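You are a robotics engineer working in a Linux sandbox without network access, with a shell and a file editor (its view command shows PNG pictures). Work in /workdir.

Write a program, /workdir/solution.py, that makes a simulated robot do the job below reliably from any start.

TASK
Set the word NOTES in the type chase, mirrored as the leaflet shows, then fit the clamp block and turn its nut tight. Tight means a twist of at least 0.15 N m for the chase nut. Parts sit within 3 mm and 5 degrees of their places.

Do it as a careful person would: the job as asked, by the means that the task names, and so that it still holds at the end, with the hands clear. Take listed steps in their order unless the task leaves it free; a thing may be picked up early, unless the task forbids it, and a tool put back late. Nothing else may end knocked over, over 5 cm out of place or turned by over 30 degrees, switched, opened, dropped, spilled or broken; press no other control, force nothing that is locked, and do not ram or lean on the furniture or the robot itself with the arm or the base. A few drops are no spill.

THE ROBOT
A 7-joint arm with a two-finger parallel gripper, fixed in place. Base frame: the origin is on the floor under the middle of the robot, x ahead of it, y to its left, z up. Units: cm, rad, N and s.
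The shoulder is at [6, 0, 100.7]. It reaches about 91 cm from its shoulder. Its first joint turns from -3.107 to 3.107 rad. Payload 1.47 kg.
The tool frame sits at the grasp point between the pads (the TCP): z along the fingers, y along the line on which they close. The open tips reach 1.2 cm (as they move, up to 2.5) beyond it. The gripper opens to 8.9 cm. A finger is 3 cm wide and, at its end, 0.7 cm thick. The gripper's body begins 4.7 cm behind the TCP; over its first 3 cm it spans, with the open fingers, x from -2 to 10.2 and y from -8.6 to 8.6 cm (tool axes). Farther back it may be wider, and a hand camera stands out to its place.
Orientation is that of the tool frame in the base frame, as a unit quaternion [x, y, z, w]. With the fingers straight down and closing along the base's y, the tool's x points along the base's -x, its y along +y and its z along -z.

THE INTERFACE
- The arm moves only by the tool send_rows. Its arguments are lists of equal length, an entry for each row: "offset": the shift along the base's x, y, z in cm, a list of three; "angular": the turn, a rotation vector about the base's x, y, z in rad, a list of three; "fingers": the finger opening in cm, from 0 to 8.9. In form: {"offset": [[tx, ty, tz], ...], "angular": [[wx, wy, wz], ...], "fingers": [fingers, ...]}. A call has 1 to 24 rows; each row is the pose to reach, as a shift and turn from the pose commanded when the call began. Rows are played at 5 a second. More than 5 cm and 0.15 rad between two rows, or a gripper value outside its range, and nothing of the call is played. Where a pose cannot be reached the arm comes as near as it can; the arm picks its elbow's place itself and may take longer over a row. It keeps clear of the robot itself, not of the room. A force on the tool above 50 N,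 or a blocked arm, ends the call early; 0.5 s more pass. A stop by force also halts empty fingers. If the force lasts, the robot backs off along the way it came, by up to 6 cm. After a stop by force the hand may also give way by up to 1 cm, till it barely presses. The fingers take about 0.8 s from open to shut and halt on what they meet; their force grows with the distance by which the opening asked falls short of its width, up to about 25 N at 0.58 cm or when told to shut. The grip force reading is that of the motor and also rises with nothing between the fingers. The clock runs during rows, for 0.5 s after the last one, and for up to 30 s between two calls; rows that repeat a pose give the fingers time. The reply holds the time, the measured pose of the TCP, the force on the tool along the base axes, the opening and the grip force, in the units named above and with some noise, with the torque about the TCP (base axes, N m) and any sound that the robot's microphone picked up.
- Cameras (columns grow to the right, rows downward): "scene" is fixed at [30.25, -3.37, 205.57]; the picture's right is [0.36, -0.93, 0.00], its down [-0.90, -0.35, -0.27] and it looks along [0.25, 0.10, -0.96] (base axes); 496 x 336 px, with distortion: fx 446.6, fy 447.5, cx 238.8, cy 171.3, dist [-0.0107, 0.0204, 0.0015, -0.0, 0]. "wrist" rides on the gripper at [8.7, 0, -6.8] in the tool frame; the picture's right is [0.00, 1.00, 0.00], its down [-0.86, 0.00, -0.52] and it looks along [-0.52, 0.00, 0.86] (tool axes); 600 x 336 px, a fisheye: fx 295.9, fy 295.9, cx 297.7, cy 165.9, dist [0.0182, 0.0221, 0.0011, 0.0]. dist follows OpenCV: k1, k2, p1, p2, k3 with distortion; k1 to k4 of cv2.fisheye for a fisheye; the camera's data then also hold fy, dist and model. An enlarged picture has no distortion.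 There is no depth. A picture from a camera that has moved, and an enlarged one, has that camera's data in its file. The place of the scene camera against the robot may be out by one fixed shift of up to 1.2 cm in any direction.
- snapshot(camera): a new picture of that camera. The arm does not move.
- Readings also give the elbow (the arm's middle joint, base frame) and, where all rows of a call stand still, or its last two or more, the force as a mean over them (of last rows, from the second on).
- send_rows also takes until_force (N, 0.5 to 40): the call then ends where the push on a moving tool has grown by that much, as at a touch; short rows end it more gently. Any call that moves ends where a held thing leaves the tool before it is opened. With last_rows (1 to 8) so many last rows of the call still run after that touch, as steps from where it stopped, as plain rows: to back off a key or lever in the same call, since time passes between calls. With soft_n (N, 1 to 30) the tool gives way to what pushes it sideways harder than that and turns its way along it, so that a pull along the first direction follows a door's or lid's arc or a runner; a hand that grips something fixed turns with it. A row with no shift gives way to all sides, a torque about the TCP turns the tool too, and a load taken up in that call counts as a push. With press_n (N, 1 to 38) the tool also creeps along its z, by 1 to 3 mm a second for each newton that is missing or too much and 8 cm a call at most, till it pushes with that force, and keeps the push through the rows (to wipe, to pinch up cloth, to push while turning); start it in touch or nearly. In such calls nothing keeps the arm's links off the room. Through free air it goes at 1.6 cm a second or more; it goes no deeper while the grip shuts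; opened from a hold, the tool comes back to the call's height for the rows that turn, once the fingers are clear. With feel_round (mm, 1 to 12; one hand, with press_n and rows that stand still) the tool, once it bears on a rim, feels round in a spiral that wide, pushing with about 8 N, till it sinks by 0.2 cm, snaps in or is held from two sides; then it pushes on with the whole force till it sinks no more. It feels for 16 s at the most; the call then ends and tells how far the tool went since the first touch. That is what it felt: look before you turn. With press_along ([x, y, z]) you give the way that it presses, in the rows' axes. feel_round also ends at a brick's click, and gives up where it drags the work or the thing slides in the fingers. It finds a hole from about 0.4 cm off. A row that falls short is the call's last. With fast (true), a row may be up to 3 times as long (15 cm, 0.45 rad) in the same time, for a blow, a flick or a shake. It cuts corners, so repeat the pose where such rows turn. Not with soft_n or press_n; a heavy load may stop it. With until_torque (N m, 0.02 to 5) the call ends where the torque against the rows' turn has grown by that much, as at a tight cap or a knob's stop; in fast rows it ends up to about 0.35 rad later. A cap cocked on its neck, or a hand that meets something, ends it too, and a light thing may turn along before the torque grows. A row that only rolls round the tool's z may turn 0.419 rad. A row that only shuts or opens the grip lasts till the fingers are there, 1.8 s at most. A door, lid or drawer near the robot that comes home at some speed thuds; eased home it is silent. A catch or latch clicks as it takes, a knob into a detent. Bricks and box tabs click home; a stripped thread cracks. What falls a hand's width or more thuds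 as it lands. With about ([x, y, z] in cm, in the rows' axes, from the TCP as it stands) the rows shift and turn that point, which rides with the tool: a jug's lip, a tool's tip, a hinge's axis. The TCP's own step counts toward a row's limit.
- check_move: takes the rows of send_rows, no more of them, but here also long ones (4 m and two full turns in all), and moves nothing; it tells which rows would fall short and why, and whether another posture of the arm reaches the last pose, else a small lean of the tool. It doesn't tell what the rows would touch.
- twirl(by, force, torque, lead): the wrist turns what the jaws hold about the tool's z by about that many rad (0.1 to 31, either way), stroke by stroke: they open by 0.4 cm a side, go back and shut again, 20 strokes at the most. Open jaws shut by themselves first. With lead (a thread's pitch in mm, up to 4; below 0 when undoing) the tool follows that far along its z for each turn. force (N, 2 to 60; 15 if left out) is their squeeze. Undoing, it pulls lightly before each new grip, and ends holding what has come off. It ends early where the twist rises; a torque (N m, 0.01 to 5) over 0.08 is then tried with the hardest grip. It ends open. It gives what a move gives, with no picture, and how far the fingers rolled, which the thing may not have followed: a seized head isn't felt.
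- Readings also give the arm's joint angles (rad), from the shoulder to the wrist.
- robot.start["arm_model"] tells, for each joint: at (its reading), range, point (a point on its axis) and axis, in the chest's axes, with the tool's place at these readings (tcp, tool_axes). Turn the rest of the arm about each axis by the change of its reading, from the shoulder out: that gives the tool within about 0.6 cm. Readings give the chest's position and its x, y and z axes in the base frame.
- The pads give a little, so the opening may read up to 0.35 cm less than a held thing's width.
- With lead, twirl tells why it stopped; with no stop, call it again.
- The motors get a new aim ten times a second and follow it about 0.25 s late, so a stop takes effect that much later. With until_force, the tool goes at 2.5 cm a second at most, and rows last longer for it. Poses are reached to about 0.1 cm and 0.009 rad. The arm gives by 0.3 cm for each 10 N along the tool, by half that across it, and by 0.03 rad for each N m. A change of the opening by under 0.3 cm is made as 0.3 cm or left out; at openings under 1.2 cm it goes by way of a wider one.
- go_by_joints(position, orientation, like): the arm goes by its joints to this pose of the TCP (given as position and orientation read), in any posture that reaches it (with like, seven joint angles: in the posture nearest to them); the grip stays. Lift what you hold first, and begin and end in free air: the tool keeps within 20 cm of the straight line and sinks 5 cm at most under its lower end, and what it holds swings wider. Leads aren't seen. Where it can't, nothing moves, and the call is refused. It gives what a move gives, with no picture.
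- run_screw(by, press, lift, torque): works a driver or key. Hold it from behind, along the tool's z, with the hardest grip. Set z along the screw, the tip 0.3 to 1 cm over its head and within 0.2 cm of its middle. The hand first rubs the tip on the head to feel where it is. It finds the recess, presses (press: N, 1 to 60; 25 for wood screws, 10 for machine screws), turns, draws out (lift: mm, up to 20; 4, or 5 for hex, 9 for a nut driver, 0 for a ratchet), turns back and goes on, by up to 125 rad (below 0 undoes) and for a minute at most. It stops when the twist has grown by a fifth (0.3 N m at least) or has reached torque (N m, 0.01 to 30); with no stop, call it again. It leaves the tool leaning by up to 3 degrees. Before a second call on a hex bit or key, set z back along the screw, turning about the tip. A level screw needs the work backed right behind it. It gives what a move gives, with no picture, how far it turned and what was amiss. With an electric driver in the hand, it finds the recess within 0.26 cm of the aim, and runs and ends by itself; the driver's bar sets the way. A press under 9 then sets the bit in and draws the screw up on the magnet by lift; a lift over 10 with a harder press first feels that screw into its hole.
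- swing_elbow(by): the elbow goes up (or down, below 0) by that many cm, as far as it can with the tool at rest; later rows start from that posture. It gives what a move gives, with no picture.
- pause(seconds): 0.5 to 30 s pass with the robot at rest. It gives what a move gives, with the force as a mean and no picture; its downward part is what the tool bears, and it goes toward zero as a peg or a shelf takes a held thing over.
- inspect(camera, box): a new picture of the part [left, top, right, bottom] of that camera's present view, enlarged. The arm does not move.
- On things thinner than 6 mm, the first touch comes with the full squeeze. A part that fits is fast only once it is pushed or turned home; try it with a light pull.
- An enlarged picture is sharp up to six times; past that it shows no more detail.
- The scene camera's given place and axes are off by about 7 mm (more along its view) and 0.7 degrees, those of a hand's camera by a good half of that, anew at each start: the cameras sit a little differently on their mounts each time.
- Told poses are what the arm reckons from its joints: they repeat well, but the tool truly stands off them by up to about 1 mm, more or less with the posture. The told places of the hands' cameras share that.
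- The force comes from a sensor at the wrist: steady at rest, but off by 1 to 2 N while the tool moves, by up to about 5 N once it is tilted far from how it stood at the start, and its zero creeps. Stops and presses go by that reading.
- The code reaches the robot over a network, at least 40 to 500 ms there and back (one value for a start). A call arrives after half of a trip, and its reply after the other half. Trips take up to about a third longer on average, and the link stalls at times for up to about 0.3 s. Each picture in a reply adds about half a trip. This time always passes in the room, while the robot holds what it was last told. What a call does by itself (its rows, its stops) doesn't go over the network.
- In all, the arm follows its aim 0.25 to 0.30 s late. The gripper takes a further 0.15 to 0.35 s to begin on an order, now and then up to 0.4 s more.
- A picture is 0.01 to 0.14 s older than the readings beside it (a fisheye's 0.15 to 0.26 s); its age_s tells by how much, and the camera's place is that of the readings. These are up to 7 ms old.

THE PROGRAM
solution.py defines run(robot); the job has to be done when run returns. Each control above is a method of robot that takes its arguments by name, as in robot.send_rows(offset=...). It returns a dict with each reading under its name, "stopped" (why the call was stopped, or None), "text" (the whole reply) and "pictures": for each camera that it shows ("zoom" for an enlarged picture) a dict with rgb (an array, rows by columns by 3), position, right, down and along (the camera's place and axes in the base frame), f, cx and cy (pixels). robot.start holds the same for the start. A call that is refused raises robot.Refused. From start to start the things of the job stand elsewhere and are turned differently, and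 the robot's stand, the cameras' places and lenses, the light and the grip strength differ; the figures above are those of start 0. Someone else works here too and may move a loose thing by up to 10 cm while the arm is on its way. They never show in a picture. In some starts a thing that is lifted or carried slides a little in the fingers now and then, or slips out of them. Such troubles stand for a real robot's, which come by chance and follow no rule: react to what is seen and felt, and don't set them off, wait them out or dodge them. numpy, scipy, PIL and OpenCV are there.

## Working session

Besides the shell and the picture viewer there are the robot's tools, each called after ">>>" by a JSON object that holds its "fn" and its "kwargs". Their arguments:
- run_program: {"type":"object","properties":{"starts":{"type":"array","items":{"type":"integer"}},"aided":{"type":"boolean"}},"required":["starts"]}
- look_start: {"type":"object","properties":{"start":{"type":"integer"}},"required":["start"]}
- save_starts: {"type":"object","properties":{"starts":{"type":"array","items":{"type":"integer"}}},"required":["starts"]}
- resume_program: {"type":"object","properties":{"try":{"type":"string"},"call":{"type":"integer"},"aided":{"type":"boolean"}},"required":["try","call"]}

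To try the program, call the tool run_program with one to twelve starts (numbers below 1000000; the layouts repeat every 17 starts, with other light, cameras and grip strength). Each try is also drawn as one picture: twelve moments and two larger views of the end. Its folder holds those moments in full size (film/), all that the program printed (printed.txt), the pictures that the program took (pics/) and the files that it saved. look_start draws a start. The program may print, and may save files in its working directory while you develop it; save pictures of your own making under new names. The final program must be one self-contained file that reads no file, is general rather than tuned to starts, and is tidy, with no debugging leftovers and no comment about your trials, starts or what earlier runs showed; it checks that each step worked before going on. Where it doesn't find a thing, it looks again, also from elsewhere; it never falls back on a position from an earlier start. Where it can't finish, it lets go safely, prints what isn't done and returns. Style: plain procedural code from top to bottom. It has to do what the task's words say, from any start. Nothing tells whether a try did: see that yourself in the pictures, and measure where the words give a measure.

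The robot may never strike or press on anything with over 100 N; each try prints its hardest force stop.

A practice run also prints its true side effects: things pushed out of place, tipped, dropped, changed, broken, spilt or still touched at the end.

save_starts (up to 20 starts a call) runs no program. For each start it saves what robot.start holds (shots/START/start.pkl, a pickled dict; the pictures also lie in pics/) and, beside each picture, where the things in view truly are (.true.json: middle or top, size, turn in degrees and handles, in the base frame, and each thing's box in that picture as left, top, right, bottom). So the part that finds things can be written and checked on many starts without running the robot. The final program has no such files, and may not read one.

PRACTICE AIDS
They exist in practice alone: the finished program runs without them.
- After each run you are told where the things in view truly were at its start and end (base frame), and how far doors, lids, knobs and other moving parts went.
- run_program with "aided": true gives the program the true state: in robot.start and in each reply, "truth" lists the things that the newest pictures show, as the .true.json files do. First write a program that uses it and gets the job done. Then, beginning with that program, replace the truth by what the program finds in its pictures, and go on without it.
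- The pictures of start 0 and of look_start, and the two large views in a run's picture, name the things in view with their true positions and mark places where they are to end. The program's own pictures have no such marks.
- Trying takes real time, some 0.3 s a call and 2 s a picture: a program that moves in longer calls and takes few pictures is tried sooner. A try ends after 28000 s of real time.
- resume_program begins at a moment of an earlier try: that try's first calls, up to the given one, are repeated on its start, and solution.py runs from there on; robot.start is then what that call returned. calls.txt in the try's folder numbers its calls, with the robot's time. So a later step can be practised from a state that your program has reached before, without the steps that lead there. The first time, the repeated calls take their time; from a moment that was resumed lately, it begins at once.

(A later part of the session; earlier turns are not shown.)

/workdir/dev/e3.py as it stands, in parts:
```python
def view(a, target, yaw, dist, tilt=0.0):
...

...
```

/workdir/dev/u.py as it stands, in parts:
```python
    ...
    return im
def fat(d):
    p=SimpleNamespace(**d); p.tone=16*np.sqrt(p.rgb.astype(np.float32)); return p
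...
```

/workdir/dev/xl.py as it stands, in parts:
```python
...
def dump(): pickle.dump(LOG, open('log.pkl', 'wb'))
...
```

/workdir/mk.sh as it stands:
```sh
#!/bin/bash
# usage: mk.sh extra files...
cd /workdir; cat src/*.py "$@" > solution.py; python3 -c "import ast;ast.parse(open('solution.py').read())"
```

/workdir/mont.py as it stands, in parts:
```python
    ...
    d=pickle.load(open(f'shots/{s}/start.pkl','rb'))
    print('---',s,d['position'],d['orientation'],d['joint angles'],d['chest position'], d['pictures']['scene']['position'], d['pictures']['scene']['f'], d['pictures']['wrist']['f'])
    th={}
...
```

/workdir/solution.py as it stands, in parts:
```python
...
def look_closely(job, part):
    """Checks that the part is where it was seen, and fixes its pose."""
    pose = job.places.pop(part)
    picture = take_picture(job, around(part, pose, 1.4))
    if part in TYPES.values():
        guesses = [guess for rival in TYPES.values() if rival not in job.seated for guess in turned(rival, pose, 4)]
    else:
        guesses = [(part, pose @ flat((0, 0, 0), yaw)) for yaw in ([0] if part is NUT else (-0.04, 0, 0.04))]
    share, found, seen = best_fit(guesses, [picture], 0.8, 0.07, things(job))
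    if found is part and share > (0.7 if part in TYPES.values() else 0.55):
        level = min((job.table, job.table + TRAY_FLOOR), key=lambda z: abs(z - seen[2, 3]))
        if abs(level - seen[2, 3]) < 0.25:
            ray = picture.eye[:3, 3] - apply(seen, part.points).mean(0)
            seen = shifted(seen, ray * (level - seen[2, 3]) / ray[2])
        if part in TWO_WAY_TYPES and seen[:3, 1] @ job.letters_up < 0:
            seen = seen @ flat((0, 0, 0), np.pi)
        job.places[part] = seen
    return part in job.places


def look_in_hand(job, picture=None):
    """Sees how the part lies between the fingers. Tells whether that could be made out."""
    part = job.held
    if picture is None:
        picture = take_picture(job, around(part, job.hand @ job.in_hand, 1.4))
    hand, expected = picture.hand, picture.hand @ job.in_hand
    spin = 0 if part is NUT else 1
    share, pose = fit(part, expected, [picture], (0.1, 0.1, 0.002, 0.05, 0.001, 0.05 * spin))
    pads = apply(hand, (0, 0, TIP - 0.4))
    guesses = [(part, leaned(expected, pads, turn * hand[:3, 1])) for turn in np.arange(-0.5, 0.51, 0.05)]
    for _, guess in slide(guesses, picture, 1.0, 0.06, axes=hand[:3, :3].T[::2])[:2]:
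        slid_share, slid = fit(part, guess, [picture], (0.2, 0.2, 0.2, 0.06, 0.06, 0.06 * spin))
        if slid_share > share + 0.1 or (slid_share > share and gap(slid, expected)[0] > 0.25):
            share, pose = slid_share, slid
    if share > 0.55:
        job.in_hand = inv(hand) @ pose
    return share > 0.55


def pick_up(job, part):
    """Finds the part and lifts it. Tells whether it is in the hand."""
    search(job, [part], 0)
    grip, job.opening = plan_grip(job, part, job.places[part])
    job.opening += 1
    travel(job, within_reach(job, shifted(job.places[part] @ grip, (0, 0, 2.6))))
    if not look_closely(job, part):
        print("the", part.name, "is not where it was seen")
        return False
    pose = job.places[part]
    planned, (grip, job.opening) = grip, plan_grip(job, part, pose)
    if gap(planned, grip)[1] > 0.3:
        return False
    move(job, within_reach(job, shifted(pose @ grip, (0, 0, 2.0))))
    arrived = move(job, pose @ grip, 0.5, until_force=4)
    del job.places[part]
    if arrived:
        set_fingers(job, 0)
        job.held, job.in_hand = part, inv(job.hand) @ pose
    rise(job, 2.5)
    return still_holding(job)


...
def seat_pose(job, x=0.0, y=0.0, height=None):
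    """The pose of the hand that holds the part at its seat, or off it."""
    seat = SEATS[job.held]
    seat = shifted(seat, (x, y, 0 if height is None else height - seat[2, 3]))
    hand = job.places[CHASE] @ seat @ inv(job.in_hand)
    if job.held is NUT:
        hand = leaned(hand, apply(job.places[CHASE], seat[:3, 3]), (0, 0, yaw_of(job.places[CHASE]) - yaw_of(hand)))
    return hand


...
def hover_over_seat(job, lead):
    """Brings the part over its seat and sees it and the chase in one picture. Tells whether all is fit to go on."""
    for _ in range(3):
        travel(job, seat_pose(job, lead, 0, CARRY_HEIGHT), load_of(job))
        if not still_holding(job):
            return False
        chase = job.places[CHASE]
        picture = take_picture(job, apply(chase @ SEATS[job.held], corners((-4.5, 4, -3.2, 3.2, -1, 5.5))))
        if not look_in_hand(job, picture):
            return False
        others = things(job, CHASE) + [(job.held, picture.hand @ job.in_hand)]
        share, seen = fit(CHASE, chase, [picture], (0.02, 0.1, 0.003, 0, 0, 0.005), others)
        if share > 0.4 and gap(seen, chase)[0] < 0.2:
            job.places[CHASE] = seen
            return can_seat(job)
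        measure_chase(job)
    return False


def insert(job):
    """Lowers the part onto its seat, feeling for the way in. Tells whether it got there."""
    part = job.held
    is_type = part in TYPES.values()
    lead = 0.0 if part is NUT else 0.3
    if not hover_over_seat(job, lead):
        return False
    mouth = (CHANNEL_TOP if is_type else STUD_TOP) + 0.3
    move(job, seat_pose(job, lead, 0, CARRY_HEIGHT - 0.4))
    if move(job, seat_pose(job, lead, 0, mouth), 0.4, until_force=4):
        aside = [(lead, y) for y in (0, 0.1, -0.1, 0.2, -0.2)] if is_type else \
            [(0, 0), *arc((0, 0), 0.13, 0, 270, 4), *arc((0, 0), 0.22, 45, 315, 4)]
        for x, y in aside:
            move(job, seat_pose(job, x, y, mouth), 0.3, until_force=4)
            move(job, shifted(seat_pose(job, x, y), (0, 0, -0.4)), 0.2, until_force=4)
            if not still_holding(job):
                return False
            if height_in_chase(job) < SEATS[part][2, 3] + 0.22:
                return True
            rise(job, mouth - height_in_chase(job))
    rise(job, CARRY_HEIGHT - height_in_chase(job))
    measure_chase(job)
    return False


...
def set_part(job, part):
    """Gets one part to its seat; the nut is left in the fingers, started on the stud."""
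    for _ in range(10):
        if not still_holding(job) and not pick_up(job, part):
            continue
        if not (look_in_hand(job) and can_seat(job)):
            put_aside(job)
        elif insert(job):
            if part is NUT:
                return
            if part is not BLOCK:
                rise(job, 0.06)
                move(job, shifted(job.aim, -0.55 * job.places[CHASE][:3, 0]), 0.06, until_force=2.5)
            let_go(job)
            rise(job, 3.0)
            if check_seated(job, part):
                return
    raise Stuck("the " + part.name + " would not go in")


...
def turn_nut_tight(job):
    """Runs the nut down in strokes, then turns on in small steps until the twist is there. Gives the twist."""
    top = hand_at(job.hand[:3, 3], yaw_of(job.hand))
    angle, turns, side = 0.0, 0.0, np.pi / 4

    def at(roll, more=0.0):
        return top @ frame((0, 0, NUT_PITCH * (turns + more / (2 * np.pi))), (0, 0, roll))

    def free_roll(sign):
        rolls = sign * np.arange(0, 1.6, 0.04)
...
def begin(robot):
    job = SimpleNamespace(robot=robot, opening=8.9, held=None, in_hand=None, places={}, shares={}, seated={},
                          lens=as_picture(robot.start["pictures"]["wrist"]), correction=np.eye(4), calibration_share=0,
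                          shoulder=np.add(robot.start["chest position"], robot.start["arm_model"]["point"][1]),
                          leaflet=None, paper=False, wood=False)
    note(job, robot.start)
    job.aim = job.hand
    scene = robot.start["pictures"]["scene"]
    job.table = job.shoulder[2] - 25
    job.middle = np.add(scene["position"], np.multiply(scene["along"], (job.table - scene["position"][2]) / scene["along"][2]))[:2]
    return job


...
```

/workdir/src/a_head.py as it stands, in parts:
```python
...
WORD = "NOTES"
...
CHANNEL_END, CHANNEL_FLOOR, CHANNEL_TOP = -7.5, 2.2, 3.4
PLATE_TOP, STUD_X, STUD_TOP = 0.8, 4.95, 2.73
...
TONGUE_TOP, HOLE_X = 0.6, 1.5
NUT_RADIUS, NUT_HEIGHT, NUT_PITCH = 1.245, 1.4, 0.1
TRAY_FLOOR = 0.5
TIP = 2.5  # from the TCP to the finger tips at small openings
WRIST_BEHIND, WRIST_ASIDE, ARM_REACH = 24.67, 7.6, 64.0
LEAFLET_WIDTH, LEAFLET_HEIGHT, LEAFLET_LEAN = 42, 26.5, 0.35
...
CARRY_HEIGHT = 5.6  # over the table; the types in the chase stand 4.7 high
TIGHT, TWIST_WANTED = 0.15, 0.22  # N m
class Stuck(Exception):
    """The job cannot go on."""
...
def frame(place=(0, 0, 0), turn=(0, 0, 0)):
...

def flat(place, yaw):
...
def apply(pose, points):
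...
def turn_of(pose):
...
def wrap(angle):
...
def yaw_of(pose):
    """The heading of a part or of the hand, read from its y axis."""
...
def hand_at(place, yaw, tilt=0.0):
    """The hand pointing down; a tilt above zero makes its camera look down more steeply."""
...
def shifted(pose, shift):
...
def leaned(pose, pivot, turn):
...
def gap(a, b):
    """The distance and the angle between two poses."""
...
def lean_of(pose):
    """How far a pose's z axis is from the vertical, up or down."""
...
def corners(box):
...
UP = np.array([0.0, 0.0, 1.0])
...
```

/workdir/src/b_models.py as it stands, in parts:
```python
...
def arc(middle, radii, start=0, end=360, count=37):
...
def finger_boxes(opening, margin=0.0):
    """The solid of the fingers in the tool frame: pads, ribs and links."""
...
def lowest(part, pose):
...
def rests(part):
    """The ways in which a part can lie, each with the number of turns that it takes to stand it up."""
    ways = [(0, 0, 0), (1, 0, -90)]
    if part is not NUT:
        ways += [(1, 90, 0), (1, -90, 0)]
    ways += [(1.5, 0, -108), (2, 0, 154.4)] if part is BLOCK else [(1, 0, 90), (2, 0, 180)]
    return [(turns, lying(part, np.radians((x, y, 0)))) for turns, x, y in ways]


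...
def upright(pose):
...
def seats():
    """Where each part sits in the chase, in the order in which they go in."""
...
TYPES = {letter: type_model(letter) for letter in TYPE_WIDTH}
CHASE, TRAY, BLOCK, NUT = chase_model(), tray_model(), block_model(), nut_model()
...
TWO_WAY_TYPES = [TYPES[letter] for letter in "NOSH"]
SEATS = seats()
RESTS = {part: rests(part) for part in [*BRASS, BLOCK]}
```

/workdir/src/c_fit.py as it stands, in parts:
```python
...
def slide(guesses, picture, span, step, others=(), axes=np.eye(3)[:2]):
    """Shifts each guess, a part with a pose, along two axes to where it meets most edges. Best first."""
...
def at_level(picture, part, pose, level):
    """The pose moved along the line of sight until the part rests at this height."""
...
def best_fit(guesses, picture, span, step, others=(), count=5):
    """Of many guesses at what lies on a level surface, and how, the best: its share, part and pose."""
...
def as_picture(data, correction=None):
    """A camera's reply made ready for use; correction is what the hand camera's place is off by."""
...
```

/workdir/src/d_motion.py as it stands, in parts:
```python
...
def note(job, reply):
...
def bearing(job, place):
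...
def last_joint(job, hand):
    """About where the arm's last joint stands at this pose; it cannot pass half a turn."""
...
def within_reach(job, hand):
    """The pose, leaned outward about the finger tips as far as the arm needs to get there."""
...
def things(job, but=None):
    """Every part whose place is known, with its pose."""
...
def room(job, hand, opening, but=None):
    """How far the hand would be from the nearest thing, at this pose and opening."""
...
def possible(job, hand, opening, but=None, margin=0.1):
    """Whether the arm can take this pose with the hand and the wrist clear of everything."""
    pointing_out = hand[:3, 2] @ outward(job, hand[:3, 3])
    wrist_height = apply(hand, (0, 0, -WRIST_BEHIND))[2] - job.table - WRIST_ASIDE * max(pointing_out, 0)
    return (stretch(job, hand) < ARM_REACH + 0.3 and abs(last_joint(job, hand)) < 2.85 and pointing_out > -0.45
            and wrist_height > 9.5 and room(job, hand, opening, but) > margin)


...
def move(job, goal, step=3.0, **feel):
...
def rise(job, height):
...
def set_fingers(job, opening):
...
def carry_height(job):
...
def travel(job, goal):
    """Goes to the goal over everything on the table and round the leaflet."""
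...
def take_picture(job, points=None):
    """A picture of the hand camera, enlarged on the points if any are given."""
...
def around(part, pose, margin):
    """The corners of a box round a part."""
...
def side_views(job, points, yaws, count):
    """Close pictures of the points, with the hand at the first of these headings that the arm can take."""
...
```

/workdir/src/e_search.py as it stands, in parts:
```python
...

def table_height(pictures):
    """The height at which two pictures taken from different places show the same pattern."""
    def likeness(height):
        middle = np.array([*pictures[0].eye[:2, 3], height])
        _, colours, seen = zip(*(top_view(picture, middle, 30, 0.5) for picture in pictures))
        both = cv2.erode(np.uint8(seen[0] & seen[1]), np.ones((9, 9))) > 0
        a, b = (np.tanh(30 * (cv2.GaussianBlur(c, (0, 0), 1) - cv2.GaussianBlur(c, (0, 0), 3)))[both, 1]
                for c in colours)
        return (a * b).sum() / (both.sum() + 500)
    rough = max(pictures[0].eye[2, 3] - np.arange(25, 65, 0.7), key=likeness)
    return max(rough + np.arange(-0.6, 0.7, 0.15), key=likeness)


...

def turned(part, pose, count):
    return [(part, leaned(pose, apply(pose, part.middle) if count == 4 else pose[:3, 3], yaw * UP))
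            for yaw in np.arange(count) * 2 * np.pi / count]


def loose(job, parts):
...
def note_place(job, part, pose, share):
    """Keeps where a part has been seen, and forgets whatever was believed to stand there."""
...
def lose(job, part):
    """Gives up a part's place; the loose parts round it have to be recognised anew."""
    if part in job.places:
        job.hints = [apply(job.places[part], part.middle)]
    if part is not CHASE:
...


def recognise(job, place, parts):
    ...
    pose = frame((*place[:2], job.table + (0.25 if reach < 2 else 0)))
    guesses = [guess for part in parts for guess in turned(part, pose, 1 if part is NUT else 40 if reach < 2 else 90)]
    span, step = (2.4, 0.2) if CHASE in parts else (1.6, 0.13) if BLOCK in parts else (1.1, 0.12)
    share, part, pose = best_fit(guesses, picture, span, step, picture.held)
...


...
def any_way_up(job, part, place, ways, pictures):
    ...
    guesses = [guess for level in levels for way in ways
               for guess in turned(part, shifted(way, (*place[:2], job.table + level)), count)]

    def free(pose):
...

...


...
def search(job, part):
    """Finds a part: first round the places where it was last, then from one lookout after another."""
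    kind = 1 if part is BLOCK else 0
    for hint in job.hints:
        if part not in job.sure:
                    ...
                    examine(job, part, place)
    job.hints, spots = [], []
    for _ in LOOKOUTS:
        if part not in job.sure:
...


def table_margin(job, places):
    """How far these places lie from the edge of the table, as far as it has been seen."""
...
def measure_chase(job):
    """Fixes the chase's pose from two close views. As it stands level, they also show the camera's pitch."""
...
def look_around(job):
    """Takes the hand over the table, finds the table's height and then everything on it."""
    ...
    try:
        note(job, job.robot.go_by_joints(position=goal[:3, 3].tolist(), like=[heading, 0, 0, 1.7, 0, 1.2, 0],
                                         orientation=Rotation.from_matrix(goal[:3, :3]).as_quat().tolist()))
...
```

```bash
cd /workdir; python3 - <<'E'
def sub(f,a,b):
    s=open(f).read(); assert s.count(a)==1,(f,a,s.count(a)); open(f,'w').write(s.replace(a,b))
f='src/e_search.py'
sub(f,'''def turned(part, pose, count):
    return [(part, leaned(pose, apply(pose, part.middle) if count == 4 else pose[:3, 3], yaw * UP))
            for yaw in np.arange(count) * 2 * np.pi / count]''','''def turned(part, pose, pivot, count):
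    return [(part, leaned(pose, pivot, yaw * UP)) for yaw in np.arange(count) * 2 * np.pi / count]''')
sub(f,"    guesses = [guess for part in parts for guess in turned(part, pose, 1 if part is NUT else 40 if reach < 2 else 90)]",
"    guesses = [guess for part in parts\n               for guess in turned(part, pose, place, 1 if part is NUT else 40 if reach < 2 else 90)]")
sub(f,"job.table + level)), count)]","job.table + level)), place, count)]")
sub(f,"        job.hints = [apply(job.places[part], part.middle)]","        job.hints[part] = [apply(job.places[part], part.middle)]")
sub(f,"    for hint in job.hints:","    for hint in job.hints.pop(part, []):")
sub(f,"    job.hints, spots = [], []\n","    spots = []\n")
sub('src/d_motion.py',"job.hints = [apply","job.hints[job.held] = [apply")
E
cat > src/f_work.py <<'E'


# ---------------------------------------------------------------- taking a part and putting it down

def between_pads(part, in_hand):
    """A part's pose in the hand once the pads have squared it up and centred it."""
    if part is NUT:
        in_hand = in_hand @ flat((0, 0, 0), np.arctan2(-in_hand[1, 0], in_hand[1, 1]))
    across = max([*in_hand[:3, :3].T, *-in_hand[:3, :3].T], key=lambda axis: axis[1])
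    middle = apply(in_hand, part.middle)
    return shifted(leaned(in_hand, middle, np.cross(across, (0, 1, 0))), (0, -middle[1], 0))


def best_rest(part, in_hand):
    """How a part held like this is best put down: the turns that it then still needs, and that way to lie."""
    for turns, rest in RESTS[part]:
        hand = rest @ inv(in_hand)
        if hand[2, 2] < -0.3 and abs(hand[2, 1]) < 0.2 and apply(hand, HAND_CORNERS)[:, 2].min() > 0.2:
            return turns, rest
    return np.inf, max((rest for _, rest in RESTS[part]), key=lambda rest: -(rest @ inv(in_hand))[2, 2])


def seating_grips(job, part, pose):
    """Poses of the hand, each with the part's width, in which it can take the part straight to its seat."""
    chase = job.places[CHASE]
    if part is NUT:
        yaws = yaw_of(chase) + np.array(sorted(np.arange(-3, 3.1, 0.25), key=abs))
        hands = [hand_at(apply(pose, (0, 0, NUT_GRIP)), yaw) for yaw in yaws]
    else:
        place = (part.boxes[0][0] + 1.75, 0, TIP + (1.4 if part is BLOCK else 1.3))
        hands = [pose @ hand_at(place, yaw) for yaw in (0, np.pi)]
        hands = [hand for hand in hands if possible(job, chase @ SEATS[part] @ inv(pose) @ hand, 2, part, 0.02)]
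    return [(hand, 2 * part.boxes[0][3] + (0.15 if part is NUT else 0)) for hand in
            (within_reach(job, hand) for hand in hands) if lean_of(hand) < 0.065 and upright(pose)]


def other_grips(part, pose):
    """Every other way to take the part by two opposite faces, those first that help most to stand it up."""
    low, high = np.array(part.boxes[0][0::2]), np.array(part.boxes[0][1::2])
    shifts = [frame((aside, 0, depth - TIP))
              for aside, depth in product(np.arange(-2.1, 2.2, 0.35), np.arange(-0.7, 1.1, 0.175))]
    floor, grips = lowest(part, pose), []
    sides = [(pose @ flat((0, 0, 0), spin), 1) for spin in np.arange(8) * np.pi / 8] if part is NUT else \
        [(pose, axis) for axis in range(3)]
    for (spun, axis), sign, tilt in product(sides, (1, -1), (0, 0.25, -0.25, 0.5, -0.5, 1.07, 1.25)):
        x, y, z = sign * spun[:3, axis]
        if abs(z) > (0.2 if part is NUT else 0.6):
            continue
        centred = hand_at(apply(pose, part.middle), np.arctan2(-x, y)) @ frame(turn=(-np.arcsin(z), 0, 0))
        centred = centred @ frame(turn=(0, tilt, 0))
        for hand in centred @ shifts:
            pad = apply(inv(spun) @ hand, PAD)
            area = ((pad > low) & (pad < high)).all(1).sum() * PAD_CELL ** 2
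            if area > 0.3 and apply(hand, HAND_CORNERS)[:, 2].min() > floor + 0.25:
                off_middle = abs(apply(inv(hand), apply(pose, part.middle))[0])
                cost = 20 * best_rest(part, inv(hand) @ spun)[0] + abs(tilt) + 3 * abs(z) + 0.3 * off_middle
                grips.append((cost + 2 / min(area, 2), hand, high[axis] - low[axis] + (0.15 if part is NUT else 0)))
    return [grip[1:] for grip in sorted(grips, key=lambda grip: grip[0]) if grip[0] < np.inf]


def plan_grip(job, part):
    """The pose of the hand and the opening for taking the part."""
    pose = job.places[part]
    for gap_wanted, margin in ((0.55, 0.15), (0.25, 0.04)):
        for choose in (lambda: seating_grips(job, part, pose), lambda: other_grips(part, pose)):
            for hand, width in choose():
                if possible(job, hand, width + 2 * gap_wanted, margin=margin):
                    return hand, width + 2 * gap_wanted
    raise Stuck("there is no room to take the " + part.name)


def look_closely(job, part):
    """Checks that the part is where it was seen, and fixes its pose."""
    pose, others = job.places[part], [(other, was) for other, was in things(job, part) if other is not TRAY]
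    middle = apply(pose, part.middle)
    picture = take_picture(job, around(part, pose, 1.4))
    if part in TYPES.values() and upright(pose):
        guesses = [guess for rival in loose(job, TYPES.values()) for guess in turned(rival, pose, middle, 4)]
    else:
        guesses = [(part, leaned(pose, middle, yaw * UP)) for yaw in (0, -0.04, 0.04, -0.08, 0.08)]
    share, found, seen = best_fit(guesses, picture, 0.8, 0.07, others)
    if found is not part or share < (0.7 if part in TYPES.values() and upright(pose) else 0.55):
        return False
    level = job.table + TRAY_FLOOR * (abs(apply(inv(job.places[TRAY]), middle)[:2]) < (10.5, 7)).all()
    if abs(level - lowest(part, seen)) < 0.25:
        seen = at_level(picture, part, seen, level)
    if part in TWO_WAY_TYPES and upright(pose) and seen[:3, 1] @ job.letters_up < 0:
        seen = seen @ flat((0, 0, 0), np.pi)
    job.places[part] = seen
    return True


def look_in_hand(job, picture=None):
    """Sees how the part lies between the fingers. Tells whether that could be made out."""
    part = job.held
    if picture is None:
        picture = take_picture(job, around(part, job.hand @ job.in_hand, 1.4))
    hand, expected = picture.hand, picture.hand @ job.in_hand
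    along_part = abs(job.in_hand[:3, :3].T)
    slack = np.r_[along_part @ (0.1, 0.1, 0.002), along_part @ (0.05, 0.001, 0.05)]
    merit, pose = share, _ = fit(part, expected, picture, slack)
    pads = apply(hand, (0, 0, TIP - 0.4))
    guesses = [(part, leaned(expected, pads, turn * hand[:3, 1])) for turn in np.arange(-0.6, 0.61, 0.05)]
    for _, guess in slide(guesses, picture, 1.2, 0.06, axes=hand[:3, :3].T[::2])[:3]:
        slid_share, slid = fit(part, guess, picture, (0.2, 0.2, 0.2, 0.06, 0.06, 0.06))
        distance, angle = gap(slid, expected)
        slid_merit = slid_share - 0.04 - 0.1 * min(distance + 2 * angle, 1.5)
        if slid_merit > merit:
            merit, share, pose = slid_merit, slid_share, slid
    if share > 0.6:
        job.in_hand = inv(hand) @ pose
        picture.held = [(part, pose)]
    return share > 0.6


def pick_up(job, part):
    """Finds the part and lifts it. Tells whether it is in the hand."""
    search(job, part)
    planned, opening = plan_grip(job, part)
    job.opening = opening + 1
    hovers = [within_reach(job, shifted(planned, height * UP)) for height in (2.6, 4, 6)]
    travel(job, next((hover for hover in hovers if possible(job, hover, job.opening, margin=0.6)), hovers[-1]))
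    if not look_closely(job, part):
        print("The", part.name, "is not where it was seen.")
        lose(job, part)
        return False
    hand, opening = plan_grip(job, part)
    if gap(planned, hand)[1] > 0.3:
        job.opening = opening
        travel(job, within_reach(job, shifted(hand, 2.6 * UP)))
    job.opening = opening
    move(job, within_reach(job, shifted(hand, (job.aim[2, 3] - hand[2, 3]) * UP)))
    if not move(job, hand, 0.5, until_force=4) and gap(job.hand, hand)[0] < 0.35:
        rise(job, 0.15)
    if gap(job.hand, hand)[0] < 0.5:
        set_fingers(job, 0)
    if not (job.opening == 0 and job.width > 0.9):
        print("The fingers did not get the", part.name + ".")
        set_fingers(job, opening)
        rise(job, 4)
        lose(job, part)
        return False
    job.held, job.in_hand = part, between_pads(part, inv(job.hand) @ job.places.pop(part))
    job.sure.pop(part)
    rise(job, 2.5)
    return True


def let_go(job):
    job.held = None
    set_fingers(job, job.width + 1.0)


def free_spots(job):
    """Places on the bare table with room round them and in easy reach, best first."""
    places = job.ground[::8, ::8].reshape(-1, 3) * (1, 1, 0) + job.table * UP
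    clearance = np.min([norm((places - pose[:3, 3])[:, :2], axis=1) - part.radius for part, pose in things(job)], 0)
    off_reach = (abs(norm(places[:, :2] - job.shoulder[:2], axis=1) - 50) - 6).clip(0)
    way = norm(places[:, :2] - job.hand[:2, 3], axis=1)
    merit = clearance.clip(max=13) + table_margin(job, places).clip(max=12) - 0.5 * off_reach - 0.15 * way
    fit_for_use = (clearance > 4) & (table_margin(job, places) > 4)
    return places[fit_for_use][np.argsort(-merit[fit_for_use])]


def put_down(job):
    """Puts the part on the bare table, as upright as this grip allows and turned so that the next grip is easy."""
    part = job.held
    rest = best_rest(part, job.in_hand)[1]
    pivot_axis = (rest @ inv(job.in_hand))[:3, 1] if abs(rest[2, 2]) > 0.95 else np.cross(rest[:3, 2], UP)
    tried = []
    for spot, flip in product(free_spots(job), (0, np.pi)):
        pose = flat(spot, bearing(job, spot) - np.arctan2(pivot_axis[1], pivot_axis[0]) + flip) @ rest
        hand = pose @ inv(job.in_hand)
        if len(tried) == 3 or any(norm(spot - other) < 8 for other in tried):
            continue
        if possible(job, shifted(hand, 2 * UP), job.width + 1, margin=1):
            tried.append(spot)
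            travel(job, shifted(hand, 1.0 * UP))
            if not move(job, shifted(hand, -0.8 * UP), 0.25, until_force=3) and gap(job.hand, hand)[0] < 1.5:
                note_place(job, part, pose, 1)
                job.letters_up = pose[:3, 1]
                let_go(job)
                rise(job, 2.5)
                return
    raise Stuck("there is no free place for the " + part.name)


# ---------------------------------------------------------------- putting it into the chase

def nut_heading(job):
    """The hand's heading along the chase that leaves the last joint more room to turn."""
    chase = job.places[CHASE]
    return min(yaw_of(chase) + np.array([0, np.pi]), key=lambda yaw: (
        abs(last_joint(job, hand_at(chase[:3, 3], yaw))) + 0.8 * (1 - np.cos(yaw - yaw_of(chase)))))


def seat_pose(job, x=0.0, y=0.0, height=None):
    """The pose of the hand that holds the part at its seat, or off it."""
    seat = SEATS[job.held]
    seat = job.places[CHASE] @ shifted(seat, (x, y, 0 if height is None else height - seat[2, 3]))
    hand = seat @ inv(job.in_hand)
    return leaned(hand, seat[:3, 3], (nut_heading(job) - yaw_of(hand)) * UP) if job.held is NUT else hand


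def can_seat(job):
    hand = seat_pose(job)
    return hand[2, 2] < -0.985 and possible(job, hand, job.width, margin=0.02)


def height_in_chase(job):
    return (inv(job.places[CHASE]) @ job.hand @ job.in_hand)[2, 3]


def chase_in_picture(job, picture):
    """Checks that the chase is where it was, and trims its pose to this view."""
    chase = job.places[CHASE]
    others = [(part, pose) for part, pose in things(job, CHASE) if part is not TRAY] + picture.held
    slid = slide([(CHASE, chase)], picture, 0.6, 0.06, others)[0][1]
    share, seen = max((fit(CHASE, start, picture, (0.05, 0.1, 0.003, 0, 0, 0.005), others) for start in (chase, slid)),
                      key=lambda entry: entry[0])
    if share > 0.55:
        job.places[CHASE] = seen
    return share > 0.55


def hover_over_seat(job, lead):
    """Brings the part over its seat and sees it and the chase in one picture. Tells whether all is fit to go on."""
    for _ in range(3):
        travel(job, seat_pose(job, lead, 0, carry_height(job) - job.table))
        picture = take_picture(job, apply(job.places[CHASE] @ SEATS[job.held], corners((-4.5, 4, -3.2, 3.2, -1, 5.5))))
        if not look_in_hand(job, picture):
            return False
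        if chase_in_picture(job, picture):
            return can_seat(job)
        print("The chase is not where it was seen.")
        lose(job, CHASE)
        measure_chase(job)
    return False


def insert(job):
    """Lowers the part onto its seat, feeling for the way in. Tells whether it got there."""
    part = job.held
    is_type = part in TYPES.values()
    lead, mouth = 0.0 if part is NUT else 0.3, (CHANNEL_TOP if is_type else STUD_TOP) + 0.3
    if not hover_over_seat(job, lead):
        return False
    move(job, seat_pose(job, lead, 0, CARRY_HEIGHT - 0.4))
    if move(job, seat_pose(job, lead, 0, mouth), 0.4, until_force=4):
        lag = job.places[CHASE][:3, :2].T @ (job.aim[:3, 3] - job.hand[:3, 3])
        aside = [(lead, y) for y in (0, 0.1, -0.1, 0.2, -0.2)] if is_type else \
            [(0, 0), *arc((0, 0), 0.13, 0, 270, 4), *arc((0, 0), 0.24, 45, 315, 4)]
        for x, y in aside + lag:
            move(job, seat_pose(job, x, y, mouth), 0.3, until_force=4)
            move(job, shifted(seat_pose(job, x, y), -0.5 * UP), 0.2, until_force=4)
            if height_in_chase(job) < SEATS[part][2, 3] + (0.45 if is_type else 0.24):
                return True
            rise(job, mouth - height_in_chase(job))
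    rise(job, CARRY_HEIGHT - height_in_chase(job))
    return False


def off_seat(job, part, pose):
    """Whether a pose lies off the part's seat by more than it may."""
    offset = inv(job.places[CHASE] @ SEATS[part]) @ pose
    turn = 0 if part is NUT else abs(wrap(yaw_of(offset) * 2) / 2 if part in TWO_WAY_TYPES else yaw_of(offset))
    return norm(offset[:2, 3]) > 0.22 or abs(offset[2, 3]) > 0.3 or turn > 0.06 or not upright(offset)


def check_seated(job, part):
    """Looks at the seat, and notes the part if it stands there or near."""
    picture = take_picture(job, around(part, job.places[CHASE] @ SEATS[part], 2.5))
    chase_in_picture(job, picture)
    seat = job.places[CHASE] @ SEATS[part]
    share, _, pose = best_fit([(part, seat)], picture, 0.6, 0.06, things(job))
    if abs(pose[2, 3] - seat[2, 3]) < 0.25:
        pose = at_level(picture, part, pose, seat[2, 3])
    note_place(job, part, pose, share)
    if share < 0.6:
        lose(job, part)


def set_part(job, part):
    """Gets one part to its seat, wherever and however it lies."""
    job.letters_up, failures = job.places[TRAY][:3, 1], 0
    for _ in range(16):
        try:
            if not job.held:
                if CHASE not in job.sure:
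                    measure_chase(job)
                search(job, part)
                if not off_seat(job, part, job.places[part]):
                    job.seated[part] = inv(job.places[CHASE]) @ job.places.pop(part)
                    return
                if not pick_up(job, part):
                    continue
            if not (look_in_hand(job) and can_seat(job)) or failures == 2:
                put_down(job)
                if failures:
                    measure_chase(job)
                failures = 0
            elif insert(job):
                if part in TYPES.values():
                    rise(job, 0.06)
                    move(job, shifted(job.aim, -0.65 * job.places[CHASE][:3, 0]), 0.06, until_force=2.5)
                let_go(job)
                rise(job, 3.0)
                check_seated(job, part)
            else:
                failures += 1
        except Slipped:
            print("The", part.name, "has slipped out of the fingers.")
            set_fingers(job, 3)
            lose(job, part)
    raise Stuck("the " + part.name + " would not go in")


# ---------------------------------------------------------------- the nut

def twist_now(job):
    """The torque about the vertical, as a mean of a few readings."""
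    return np.mean([job.robot.pause(seconds=0.5)["moment"][2] for _ in range(4)])


def turn_nut_tight(job):
    """Runs the nut down in strokes, then turns on in small steps until the twist is there. Gives the twist."""
    stud = job.places[CHASE] @ flat((*job.seated[NUT][:2, 3], SEATS[NUT][2, 3]), 0)
    top = hand_at(apply(stud, (0, 0, NUT_GRIP)), nut_heading(job))
    angle, turns, twist = 0.0, 0.0, 0.0

    def at(roll, more=0.0):
        return top @ frame((0, 0, NUT_PITCH * min(turns + more / (2 * np.pi), 7)), (0, 0, roll))

    def free_roll(sign):
        rolls = sign * np.arange(0, 1.6, 0.04)
        blocked = [not possible(job, shifted(at(roll), -0.6 * UP), 3.0, NUT, 0.05) for roll in rolls[1:]]
        return rolls[(blocked + [True]).index(True)]

    def go_back():
        back = angle - (angle - first) // (np.pi / 4) * (np.pi / 4)
        set_fingers(job, 3.0)
        play(job, [at(roll) for roll in np.linspace(angle, back, 9)[1:]] + [at(back)] * 2)
        return back

    first, last = free_roll(-1), free_roll(1)
    job.opening = 3.4
    if not (travel(job, shifted(top, 3 * UP)) and move(job, top, 0.5, until_force=4)):
        raise Stuck("the fingers cannot get round the nut")
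    while turns < 10 and twist < TIGHT + 0.03:
        angle = go_back()
        set_fingers(job, 0)
        if job.width < 2:
            raise Stuck("the nut has come off the stud")
        rolls = np.linspace(angle, last, int((last - angle) / 0.2) + 2)[1:]
        runs_free = play(job, [at(roll, roll - angle) for roll in rolls], until_torque=0.1)
        reached = wrap(yaw_of(top) - yaw_of(job.aim))
        angle, turns = reached, turns + (reached - angle) / (2 * np.pi)
        if not runs_free:
            start = angle = go_back()
            at_rest = twist_now(job)
            set_fingers(job, 0)
            while twist < TWIST_WANTED and angle < min(last, start + 0.7):
                angle += 0.035
                play(job, [at(angle)] * 2)
                twist = max(twist, twist_now(job) - at_rest)
            turns += (angle - start) / (2 * np.pi)
    let_go(job)
    rise(job, 4)
    job.seated[NUT] = frame((STUD_X, 0, SEATS[BLOCK][2, 3] + TONGUE_TOP))
    return twist


# ---------------------------------------------------------------- the job

def misplaced(job):
    """The parts that a last look does not show at their seats."""
    measure_chase(job)
    chase = job.places[CHASE]
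    pictures = side_views(job, around(CHASE, chase, 1.0), yaw_of(chase) + np.array([0, 3.1, 0.8, -0.8]), 1)
    wrong = []
    for part, seat in job.seated.items():
        for picture in pictures:
            share, _, pose = best_fit([(part, chase @ seat)], picture, 0.4, 0.06, things(job, part))
            if share < 0.5 or gap(at_level(picture, part, pose, (chase @ seat)[2, 3]), chase @ seat)[0] > 0.3:
                wrong.append(part)
    return wrong


def stand_clear(job):
    """Puts down what is still in the hand and lifts the hand away from the work."""
    try:
        if job.held:
            put_down(job)
    except (Stuck, Slipped, job.robot.Refused):
        move(job, shifted(job.aim, (job.table - job.aim[2, 3]) * UP), 0.5, until_force=3)
    let_go(job) if job.width < 3 else None
    rise(job, max(job.table + 20 - job.aim[2, 3], 0))


def begin(robot):
    job = SimpleNamespace(robot=robot, opening=8.9, held=None, in_hand=None, places={}, sure={}, hints={}, seated={},
                          lens=as_picture(robot.start["pictures"]["wrist"]), correction=np.eye(4), lookouts=0,
                          shoulder=np.add(robot.start["chest position"], robot.start["arm_model"]["point"][1]),
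                          leaflet=None, paper=False, wood=False)
    note(job, robot.start)
    job.aim = job.hand
    job.table = job.shoulder[2] - 25
    eye, along = (np.array(robot.start["pictures"]["scene"][key]) for key in ("position", "along"))
    job.middle = (eye + along * (job.table - eye[2]) / along[2])[:2]
    return job


def run(robot):
    job, twist = begin(robot), 0.0
    try:
        look_around(job)
        for part in SEATS:
            set_part(job, part)
        twist = turn_nut_tight(job)
        for part in misplaced(job):
            del job.seated[part]
    except (Stuck, robot.Refused) as trouble:
        print("Stopped:", trouble)
    stand_clear(job)
    left = [f"the {part.name} is not in its place" for part in SEATS if part not in job.seated]
    if twist < TIGHT:
        left.append("the nut is not tight")
    print("Not done: " + "; ".join(left) if left else f"{WORD} is set and clamped; the nut took {twist:.2f} N m.")
E
python3 - <<'E'
def sub(f,a,b):
    s=open(f).read(); assert s.count(a)==1,(f,a,s.count(a)); open(f,'w').write(s.replace(a,b))
sub('/workdir/src/a_head.py',"WRIST_BEHIND, WRIST","NUT_GRIP = TIP + 0.6  # the TCP over the nut's underside\nPAD_CELL = 0.1\nWRIST_BEHIND, WRIST")
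sub('/workdir/src/b_models.py',"SEATS = seats()\n",'''SEATS = seats()
PAD = np.array([(x, 0, TIP - back) for x in np.arange(-1.4, 1.41, PAD_CELL) for back in np.arange(0.05, 2, PAD_CELL)])
HAND_CORNERS = np.vstack([corners(box) for box in finger_boxes(2) + [(-2, 10.2, -5, 5, -9, -4.7)]])
''')
E
cat > dev/trace.py <<'E'


# ---- dev tracing
import pickle, time as _time
np.set_printoptions(precision=2, suppress=True, linewidth=200)
_T = []; _J = [None]; _P = []; _S = []
def _log(*a): _T.append('%6.1f ' % (_J[0].reply['t'] if _J[0] else 0) + ' '.join(str(x) for x in a))
def _ps(p): return '%s %s' % (p[:3, 3], np.degrees(turn_of(p)).round(1))
def _wrap(name, after):
    f = globals()[name]
    def g(*a, **k):
        r = f(*a, **k); after(r, *a, **k); return r
    globals()[name] = g
def _set(r, *a): _J[0] = r
_wrap('begin', _set)
def _pic(r, *a, **k):
    r.n = len(_P); d = {k: v for k, v in vars(r).items() if k not in ('tone', 'held')}; d['held'] = []
    d['heldname'] = [(p.name, q) for p, q in r.held]; d['things'] = [(p.name, q) for p, q in things(_J[0])]; d['table'] = _J[0].table; _P.append(d)
_wrap('take_picture', _pic)
_wrap('best_fit', lambda r, g, pic, *a, **k: _log('  best_fit p%d %s %.2f' % (pic.n, r[1].name, r[0]), _ps(r[2])))
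_wrap('any_way_up', lambda r, job, part, place, ways, pics: _log('  ANYWAY', [p.n for p in pics], part.name, place, '%.2f' % r[0], 'mid', apply(r[1], part.middle), 'up', r[1][2, :3], 'z', r[1][:3, 2]))
_play0 = play
def play(job, poses, **k):
    try: r = _play0(job, poses, **k)
    except Slipped: _log('SLIP', job.reply['stopped'], job.width, job.hints.values()); raise
    if not r and not (k and 'asked' in str(job.reply['stopped'])): _log('  PLAY short', job.reply['stopped'], np.round(gap(poses[-1], job.hand), 2), job.reply['wrist_force'], job.reply['joint angles'])
    extra = job.reply['text'].split('chest axes')[-1].split('\n')[1:]
    if any('asked' not in e for e in extra): _log('  TEXT', extra)
    return r
_te = tidy_elbow
def tidy_elbow(job):
    a = job.reply; _te(job)
    if job.reply is not a: _log('  ELBOW', a['joint angles'], a['elbow'], '->', job.reply['joint angles'], job.reply['elbow'], np.round(gap(job.aim, job.hand), 2))
_wrap('calibrate', lambda r, job: _log('cal', r, _ps(job.correction)))
_wrap('measure_chase', lambda r, job: _log('chase', _ps(job.places[CHASE]), 'cal', _ps(job.correction)))
_wrap('find_tray', lambda r, job, p: _log('tray', _ps(job.places[TRAY])))
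_wrap('plan_grip', lambda r, job, part: lean_of(r[0]) > .01 and _log('  GRIP', part.name, 'lean %.2f' % lean_of(r[0]), 'roll %.2f' % r[0][2, 1], r[1]))
_wrap('pick_up', lambda r, job, part: _log('pick', part.name, r, job.width))
_wrap('insert', lambda r, job: _log('insert', r, job.held and (inv(job.places[CHASE] @ SEATS[job.held]) @ job.hand @ job.in_hand)[:3, 3]))
_wrap('put_down', lambda r, job: _log('PUT DOWN', job.hand[:3, 3], 'lean %.2f' % lean_of(job.hand), job.reply['joint angles']))
_wrap('set_part', lambda r, job, part: _log('seated', part.name, _ps(inv(SEATS[part]) @ job.seated[part])))
_wrap('can_seat', lambda r, job: r or _log('CANNOT SEAT %.2f' % lean_of(seat_pose(job)), room(job, seat_pose(job), job.width)))
_wrap('rise', lambda r, job, h: 0.1 < h < 2 and _log('  RETRY rise %.2f' % h))
_wrap('twist_now', lambda r, job: _S.append('%.2f/%.2f' % (r, job.width)))
_wrap('turn_nut_tight', lambda r, job: _log('twist', r, *_S))
_fit = fit; _last = []
def fit(part, pose, picture, slack, *a, **k):
    r = _fit(part, pose, picture, slack, *a, **k); _last.append(r[0]); return r
_cip = chase_in_picture
def chase_in_picture(job, picture):
    c = job.places[CHASE]; del _last[:]; r = _cip(job, picture); _log('  chase p%d' % picture.n, np.round(_last, 2), _ps(inv(c) @ job.places[CHASE])); return r
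_lih = look_in_hand
def look_in_hand(job, *a):
    h = job.in_hand; del _last[:]; r = _lih(job, *a); d = inv(h) @ job.in_hand
    _log('  %s p%d' % ('SLID' if gap(h, job.in_hand)[0] > .2 or not r else 'hand', len(_P) - 1), np.round(_last, 2), _ps(d), job.width); return r
_run = run
def run(robot):
    t0 = _time.time()
    try: _run(robot)
    finally:
        open('trace.txt', 'w').write('\n'.join(_T) + '\nreal %.0f s\n' % (_time.time() - t0)); pickle.dump(_P, open('pics.pkl', 'wb'))
E
sed -i 's/^def fat(d):/def fat(d):\n    d=dict(held=[],**{k:v for k,v in d.items() if k!="held"})/' dev/u.py
cat > dev/t10.py <<'E'
exec(open('/workdir/dev/u.py').read())
job=SimpleNamespace(places={CHASE:flat((65.8,-2,74),-np.pi/2),TRAY:flat((69,26,74),np.radians(-77))},seated={},table=74,shoulder=np.array([6,0,100.7]),leaflet=None)
for part in (TYPES['S'],TYPES['O'],BLOCK,NUT):
  for turns,rest in RESTS[part]:
    for yaw in (0,np.pi/2):
        job.places[part]=pose=flat((56,-25,74),yaw-.46)@rest
        t=time.time()
        try: hand,op=plan_grip(job,part)
        except Stuck as e: print(part.name,turns,e); continue
        ih=between_pads(part,inv(hand)@pose); t2,r2=best_rest(part,ih); h2=r2@inv(ih)
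        box=np.array(part.boxes[0]); pad=apply(inv(ih),PAD); area=((pad>box[0::2])&(pad<box[1::2])).all(1).sum()*.01
        print(part.name,turns,pose[2,:3].round(1),'tilt %.2f -> %s tilt %.2f'%(np.arcsin(hand[2,0]),t2,np.arcsin(h2[2,0])),'op %.1f area %.2f'%(op,area),'%.1fs'%(time.time()-t))
  del job.places[part]
E
python3 dev/t10.py
```

```text
type S 0 [0. 0. 1.] tilt -0.00 -> 0 tilt -0.00 op 3.0 area 0.81 0.0s
type S 0 [0. 0. 1.] tilt -0.00 -> 0 tilt -0.00 op 3.0 area 0.81 0.0s
type S 1 [1. 0. 0.] tilt -0.00 -> 1 tilt -0.00 op 3.0 area 1.76 0.2s
type S 1 [1. 0. 0.] tilt 1.25 -> 0 tilt -0.32 op 3.0 area 0.62 0.2s
type S 1 [0. 1. 0.] tilt -0.50 -> 0 tilt 1.07 op 2.3 area 1.18 0.2s
type S 1 [0. 1. 0.] tilt -0.00 -> 1 tilt -0.00 op 2.3 area 2.42 0.2s
type S 1 [ 0. -1.  0.] tilt -0.50 -> 0 tilt 1.07 op 2.3 area 1.18 0.2s
type S 1 [ 0. -1.  0.] tilt -0.00 -> 1 tilt -0.00 op 2.3 area 2.42 0.2s
type S 1 [-1.  0.  0.] tilt -0.00 -> 1 tilt -0.00 op 3.0 area 1.76 0.2s
type S 1 [-1.  0.  0.] tilt 1.25 -> 0 tilt -0.32 op 3.0 area 0.62 0.2s
type S 2 [-0.  0. -1.] tilt -0.50 -> 1 tilt 1.07 op 2.3 area 1.12 0.3s
type S 2 [-0.  0. -1.] tilt -0.50 -> 1 tilt 1.07 op 3.0 area 0.40 0.3s
type O 0 [0. 0. 1.] tilt -0.00 -> 0 tilt -0.00 op 3.0 area 1.35 0.0s
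type O 0 [0. 0. 1.] tilt -0.00 -> 0 tilt -0.00 op 3.0 area 1.35 0.0s
type O 1 [1. 0. 0.] tilt -0.00 -> 1 tilt -0.00 op 3.0 area 2.42 0.2s
type O 1 [1. 0. 0.] tilt 1.25 -> 0 tilt -0.32 op 3.0 area 1.35 0.2s
type O 1 [0. 1. 0.] tilt -0.50 -> 0 tilt 1.07 op 2.9 area 1.18 0.2s
type O 1 [0. 1. 0.] tilt -0.00 -> 1 tilt -0.00 op 2.9 area 2.42 0.2s
type O 1 [ 0. -1.  0.] tilt -0.50 -> 0 tilt 1.07 op 2.9 area 1.18 0.2s
type O 1 [ 0. -1.  0.] tilt -0.00 -> 1 tilt -0.00 op 2.9 area 2.42 0.2s
type O 1 [-1.  0.  0.] tilt -0.00 -> 1 tilt -0.00 op 3.0 area 2.42 0.2s
type O 1 [-1.  0.  0.] tilt 1.25 -> 0 tilt -0.32 op 3.0 area 1.35 0.2s
type O 2 [-0.  0. -1.] tilt -0.50 -> 1 tilt 1.07 op 2.9 area 1.12 0.3s
type O 2 [-0.  0. -1.] tilt -0.50 -> 1 tilt 1.07 op 3.0 area 1.08 0.3s
clamp block 0 [0. 0. 1.] tilt -0.00 -> 0 tilt -0.00 op 3.0 area 1.82 0.0s
clamp block 0 [0. 0. 1.] tilt -0.00 -> 0 tilt -0.00 op 3.0 area 1.82 0.0s
clamp block 1 [1. 0. 0.] tilt -0.00 -> 1 tilt -0.00 op 3.0 area 2.24 0.2s
clamp block 1 [1. 0. 0.] tilt -0.50 -> 0 tilt 1.07 op 3.0 area 1.24 0.2s
clamp block 1 [0. 1. 0.] tilt -0.50 -> 0 tilt 1.07 op 2.7 area 1.13 0.2s
clamp block 1 [0. 1. 0.] tilt -0.00 -> 1 tilt -0.00 op 3.9 area 2.08 0.2s
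clamp block 1 [ 0. -1.  0.] tilt -0.50 -> 0 tilt 1.07 op 2.7 area 1.13 0.2s
clamp block 1 [ 0. -1.  0.] tilt -0.00 -> 1 tilt -0.00 op 3.9 area 2.08 0.2s
clamp block 1.5 [ 1.   0.  -0.3] tilt -0.00 -> 1 tilt -0.31 op 3.0 area 2.19 0.2s
clamp block 1.5 [ 1.   0.  -0.3] tilt 1.25 -> 0 tilt -0.63 op 3.0 area 1.10 0.2s
clamp block 2 [-0.4  0.  -0.9] tilt -0.00 -> 2 tilt -0.00 op 3.0 area 2.25 0.3s
clamp block 2 [-0.4  0.  -0.9] tilt -0.50 -> 1.5 tilt 1.20 op 3.0 area 2.40 0.3s
nut 0 [0. 0. 1.] tilt -0.00 -> 0 tilt -0.00 op 3.6 area 0.72 0.0s
nut 0 [0. 0. 1.] tilt -0.00 -> 0 tilt -0.00 op 3.6 area 0.72 0.0s
nut 1 [1. 0. 0.] tilt -0.00 -> 1 tilt -0.00 op 3.6 area 0.99 0.1s
nut 1 [1. 0. 0.] tilt 1.25 -> 0 tilt -0.32 op 3.6 area 0.31 0.1s
nut 1 [-1.  0.  0.] tilt -0.00 -> 1 tilt -0.00 op 3.6 area 0.99 0.1s
nut 1 [-1.  0.  0.] tilt 1.25 -> 0 tilt -0.32 op 3.6 area 0.31 0.1s
nut 2 [-0.  0. -1.] tilt -0.00 -> 2 tilt -0.00 op 3.6 area 0.63 0.6s
nut 2 [-0.  0. -1.] tilt -0.00 -> 2 tilt -0.00 op 3.6 area 0.63 0.6s
```

```bash
cd /workdir; python3 - <<'E'
def sub(f,a,b):
    s=open(f).read(); assert s.count(a)==1,(f,a,s.count(a)); open(f,'w').write(s.replace(a,b))
sub('src/b_models.py',"np.arange(-1.4, 1.41, PAD_CELL)","np.arange(-1.45, 1.5, PAD_CELL)")
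sub('src/b_models.py',"[(-2, 10.2, -5, 5, -9, -4.7)]])","[(-2, 11.2, -5, 5, -9, -4.7)]])")
sub('src/b_models.py',"(1.5, 0, -108)","(1.5, 0, -112)")
f='src/f_work.py'
sub(f,"if hand[2, 2] < -0.3 and abs(hand[2, 1]) < 0.2 and apply(hand, HAND_CORNERS)[:, 2].min() > 0.2:","if hand[2, 2] < -0.39 and abs(hand[2, 1]) < 0.2 and apply(hand, HAND_CORNERS)[:, 2].min() > 0.1:")
sub(f,"(0, 0.25, -0.25, 0.5, -0.5, 1.07, 1.25)","(0, 0.25, -0.25, 0.5, -0.5, 1.12)")
sub(f,"np.arange(-2.1, 2.2, 0.35), np.arange(-0.7, 1.1, 0.175)","np.arange(-2.2, 2.3, 0.2), np.arange(-0.9, 1.1, 0.15)")
sub(f,"if area > 0.3 and","if area > 0.2 and")
sub(f,"[0] + abs(tilt) + 3 * abs(z) + 0.3 * off_middle","[0] + min(abs(tilt), 0.5) + 3 * abs(z) + 0.3 * off_middle")
sub(f,'''    if abs(level - lowest(part, seen)) < 0.25:
        seen = at_level(picture, part, seen, level)''','''    if gap(seen, at_level(picture, part, seen, level))[0] < 0.35:
        seen = at_level(picture, part, seen, level)''')
sub('src/d_motion.py',"wrist_height > 9.5","wrist_height > 12")
E
python3 dev/t10.py | grep -v "tilt -0.00 -> [01] "; ./mk.sh dev/trace.py
```

```text
type S 1 [1. 0. 0.] tilt 1.12 -> 0 tilt -0.45 op 3.0 area 0.69 0.3s
type S 1 [0. 1. 0.] tilt 1.12 -> 0 tilt -0.45 op 2.3 area 1.43 0.4s
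type S 1 [ 0. -1.  0.] tilt 1.12 -> 0 tilt -0.45 op 2.3 area 1.43 0.4s
type S 1 [-1.  0.  0.] tilt 1.12 -> 0 tilt -0.45 op 3.0 area 0.69 0.4s
type S 2 [-0.  0. -1.] tilt -0.50 -> 1 tilt 1.07 op 2.3 area 1.28 0.5s
type S 2 [-0.  0. -1.] tilt -0.50 -> 1 tilt 1.07 op 3.0 area 0.61 0.5s
type O 1 [1. 0. 0.] tilt 1.12 -> 0 tilt -0.45 op 3.0 area 1.40 0.4s
type O 1 [0. 1. 0.] tilt 1.12 -> 0 tilt -0.45 op 2.9 area 1.43 0.4s
type O 1 [ 0. -1.  0.] tilt 1.12 -> 0 tilt -0.45 op 2.9 area 1.43 0.4s
type O 1 [-1.  0.  0.] tilt 1.12 -> 0 tilt -0.45 op 3.0 area 1.40 0.5s
type O 2 [-0.  0. -1.] tilt -0.50 -> 1 tilt 1.07 op 2.9 area 1.28 0.5s
type O 2 [-0.  0. -1.] tilt -0.50 -> 1 tilt 1.07 op 3.0 area 1.24 0.5s
clamp block 1 [1. 0. 0.] tilt -0.50 -> 0 tilt 1.07 op 3.0 area 1.36 0.4s
clamp block 1 [0. 1. 0.] tilt 1.12 -> 0 tilt -0.45 op 2.7 area 2.01 0.4s
clamp block 1 [ 0. -1.  0.] tilt 1.12 -> 0 tilt -0.45 op 2.7 area 2.01 0.4s
clamp block 2 [-0.4  0.  -0.9] tilt -0.00 -> 2 tilt -0.00 op 3.0 area 2.23 0.7s
clamp block 2 [-0.4  0.  -0.9] tilt 1.12 -> 1.5 tilt -0.51 op 3.0 area 1.93 0.6s
nut 2 [-0.  0. -1.] tilt -0.00 -> 2 tilt -0.00 op 3.6 area 0.63 1.3s
nut 2 [-0.  0. -1.] tilt -0.00 -> 2 tilt -0.00 op 3.6 area 0.63 1.3s
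```

```bash
cd /workdir; cat > dev/t11.py <<'E'
exec(open('/workdir/dev/u.py').read())
pose=RESTS[NUT][-1][1]; print(pose)
low,high=np.array(NUT.boxes[0][0::2]),np.array(NUT.boxes[0][1::2])
for tilt in (1.12,-.5):
  out=[]
  for a in np.arange(-2.4,2.4,.05):
    for d in np.arange(-1.5,1.1,.05):
        hand=hand_at(apply(pose,NUT.middle),0,tilt)@frame((a,0,d-TIP))
        pad=apply(inv(pose)@hand,PAD); area=((pad>low)&(pad<high)).all(1).sum()*.01
        if area>.05 and apply(hand,HAND_CORNERS)[:,2].min()>.25 and best_rest(NUT,inv(hand)@pose)[0]==1: out.append((round(area,2),round(a,2),round(d,2)))
  print(tilt,sorted(out)[-3:])
E
python3 dev/t11.py
```

```text
[[-1.   0.   0.  -0. ]
 [ 0.   1.   0.   0. ]
 [-0.   0.  -1.   1.4]
 [ 0.   0.   0.   1. ]]
1.12 [(np.float64(0.2), np.float64(1.1), np.float64(-0.25)), (np.float64(0.23), np.float64(1.1), np.float64(-0.2)), (np.float64(0.23), np.float64(1.15), np.float64(-0.2))]
-0.5 []
```

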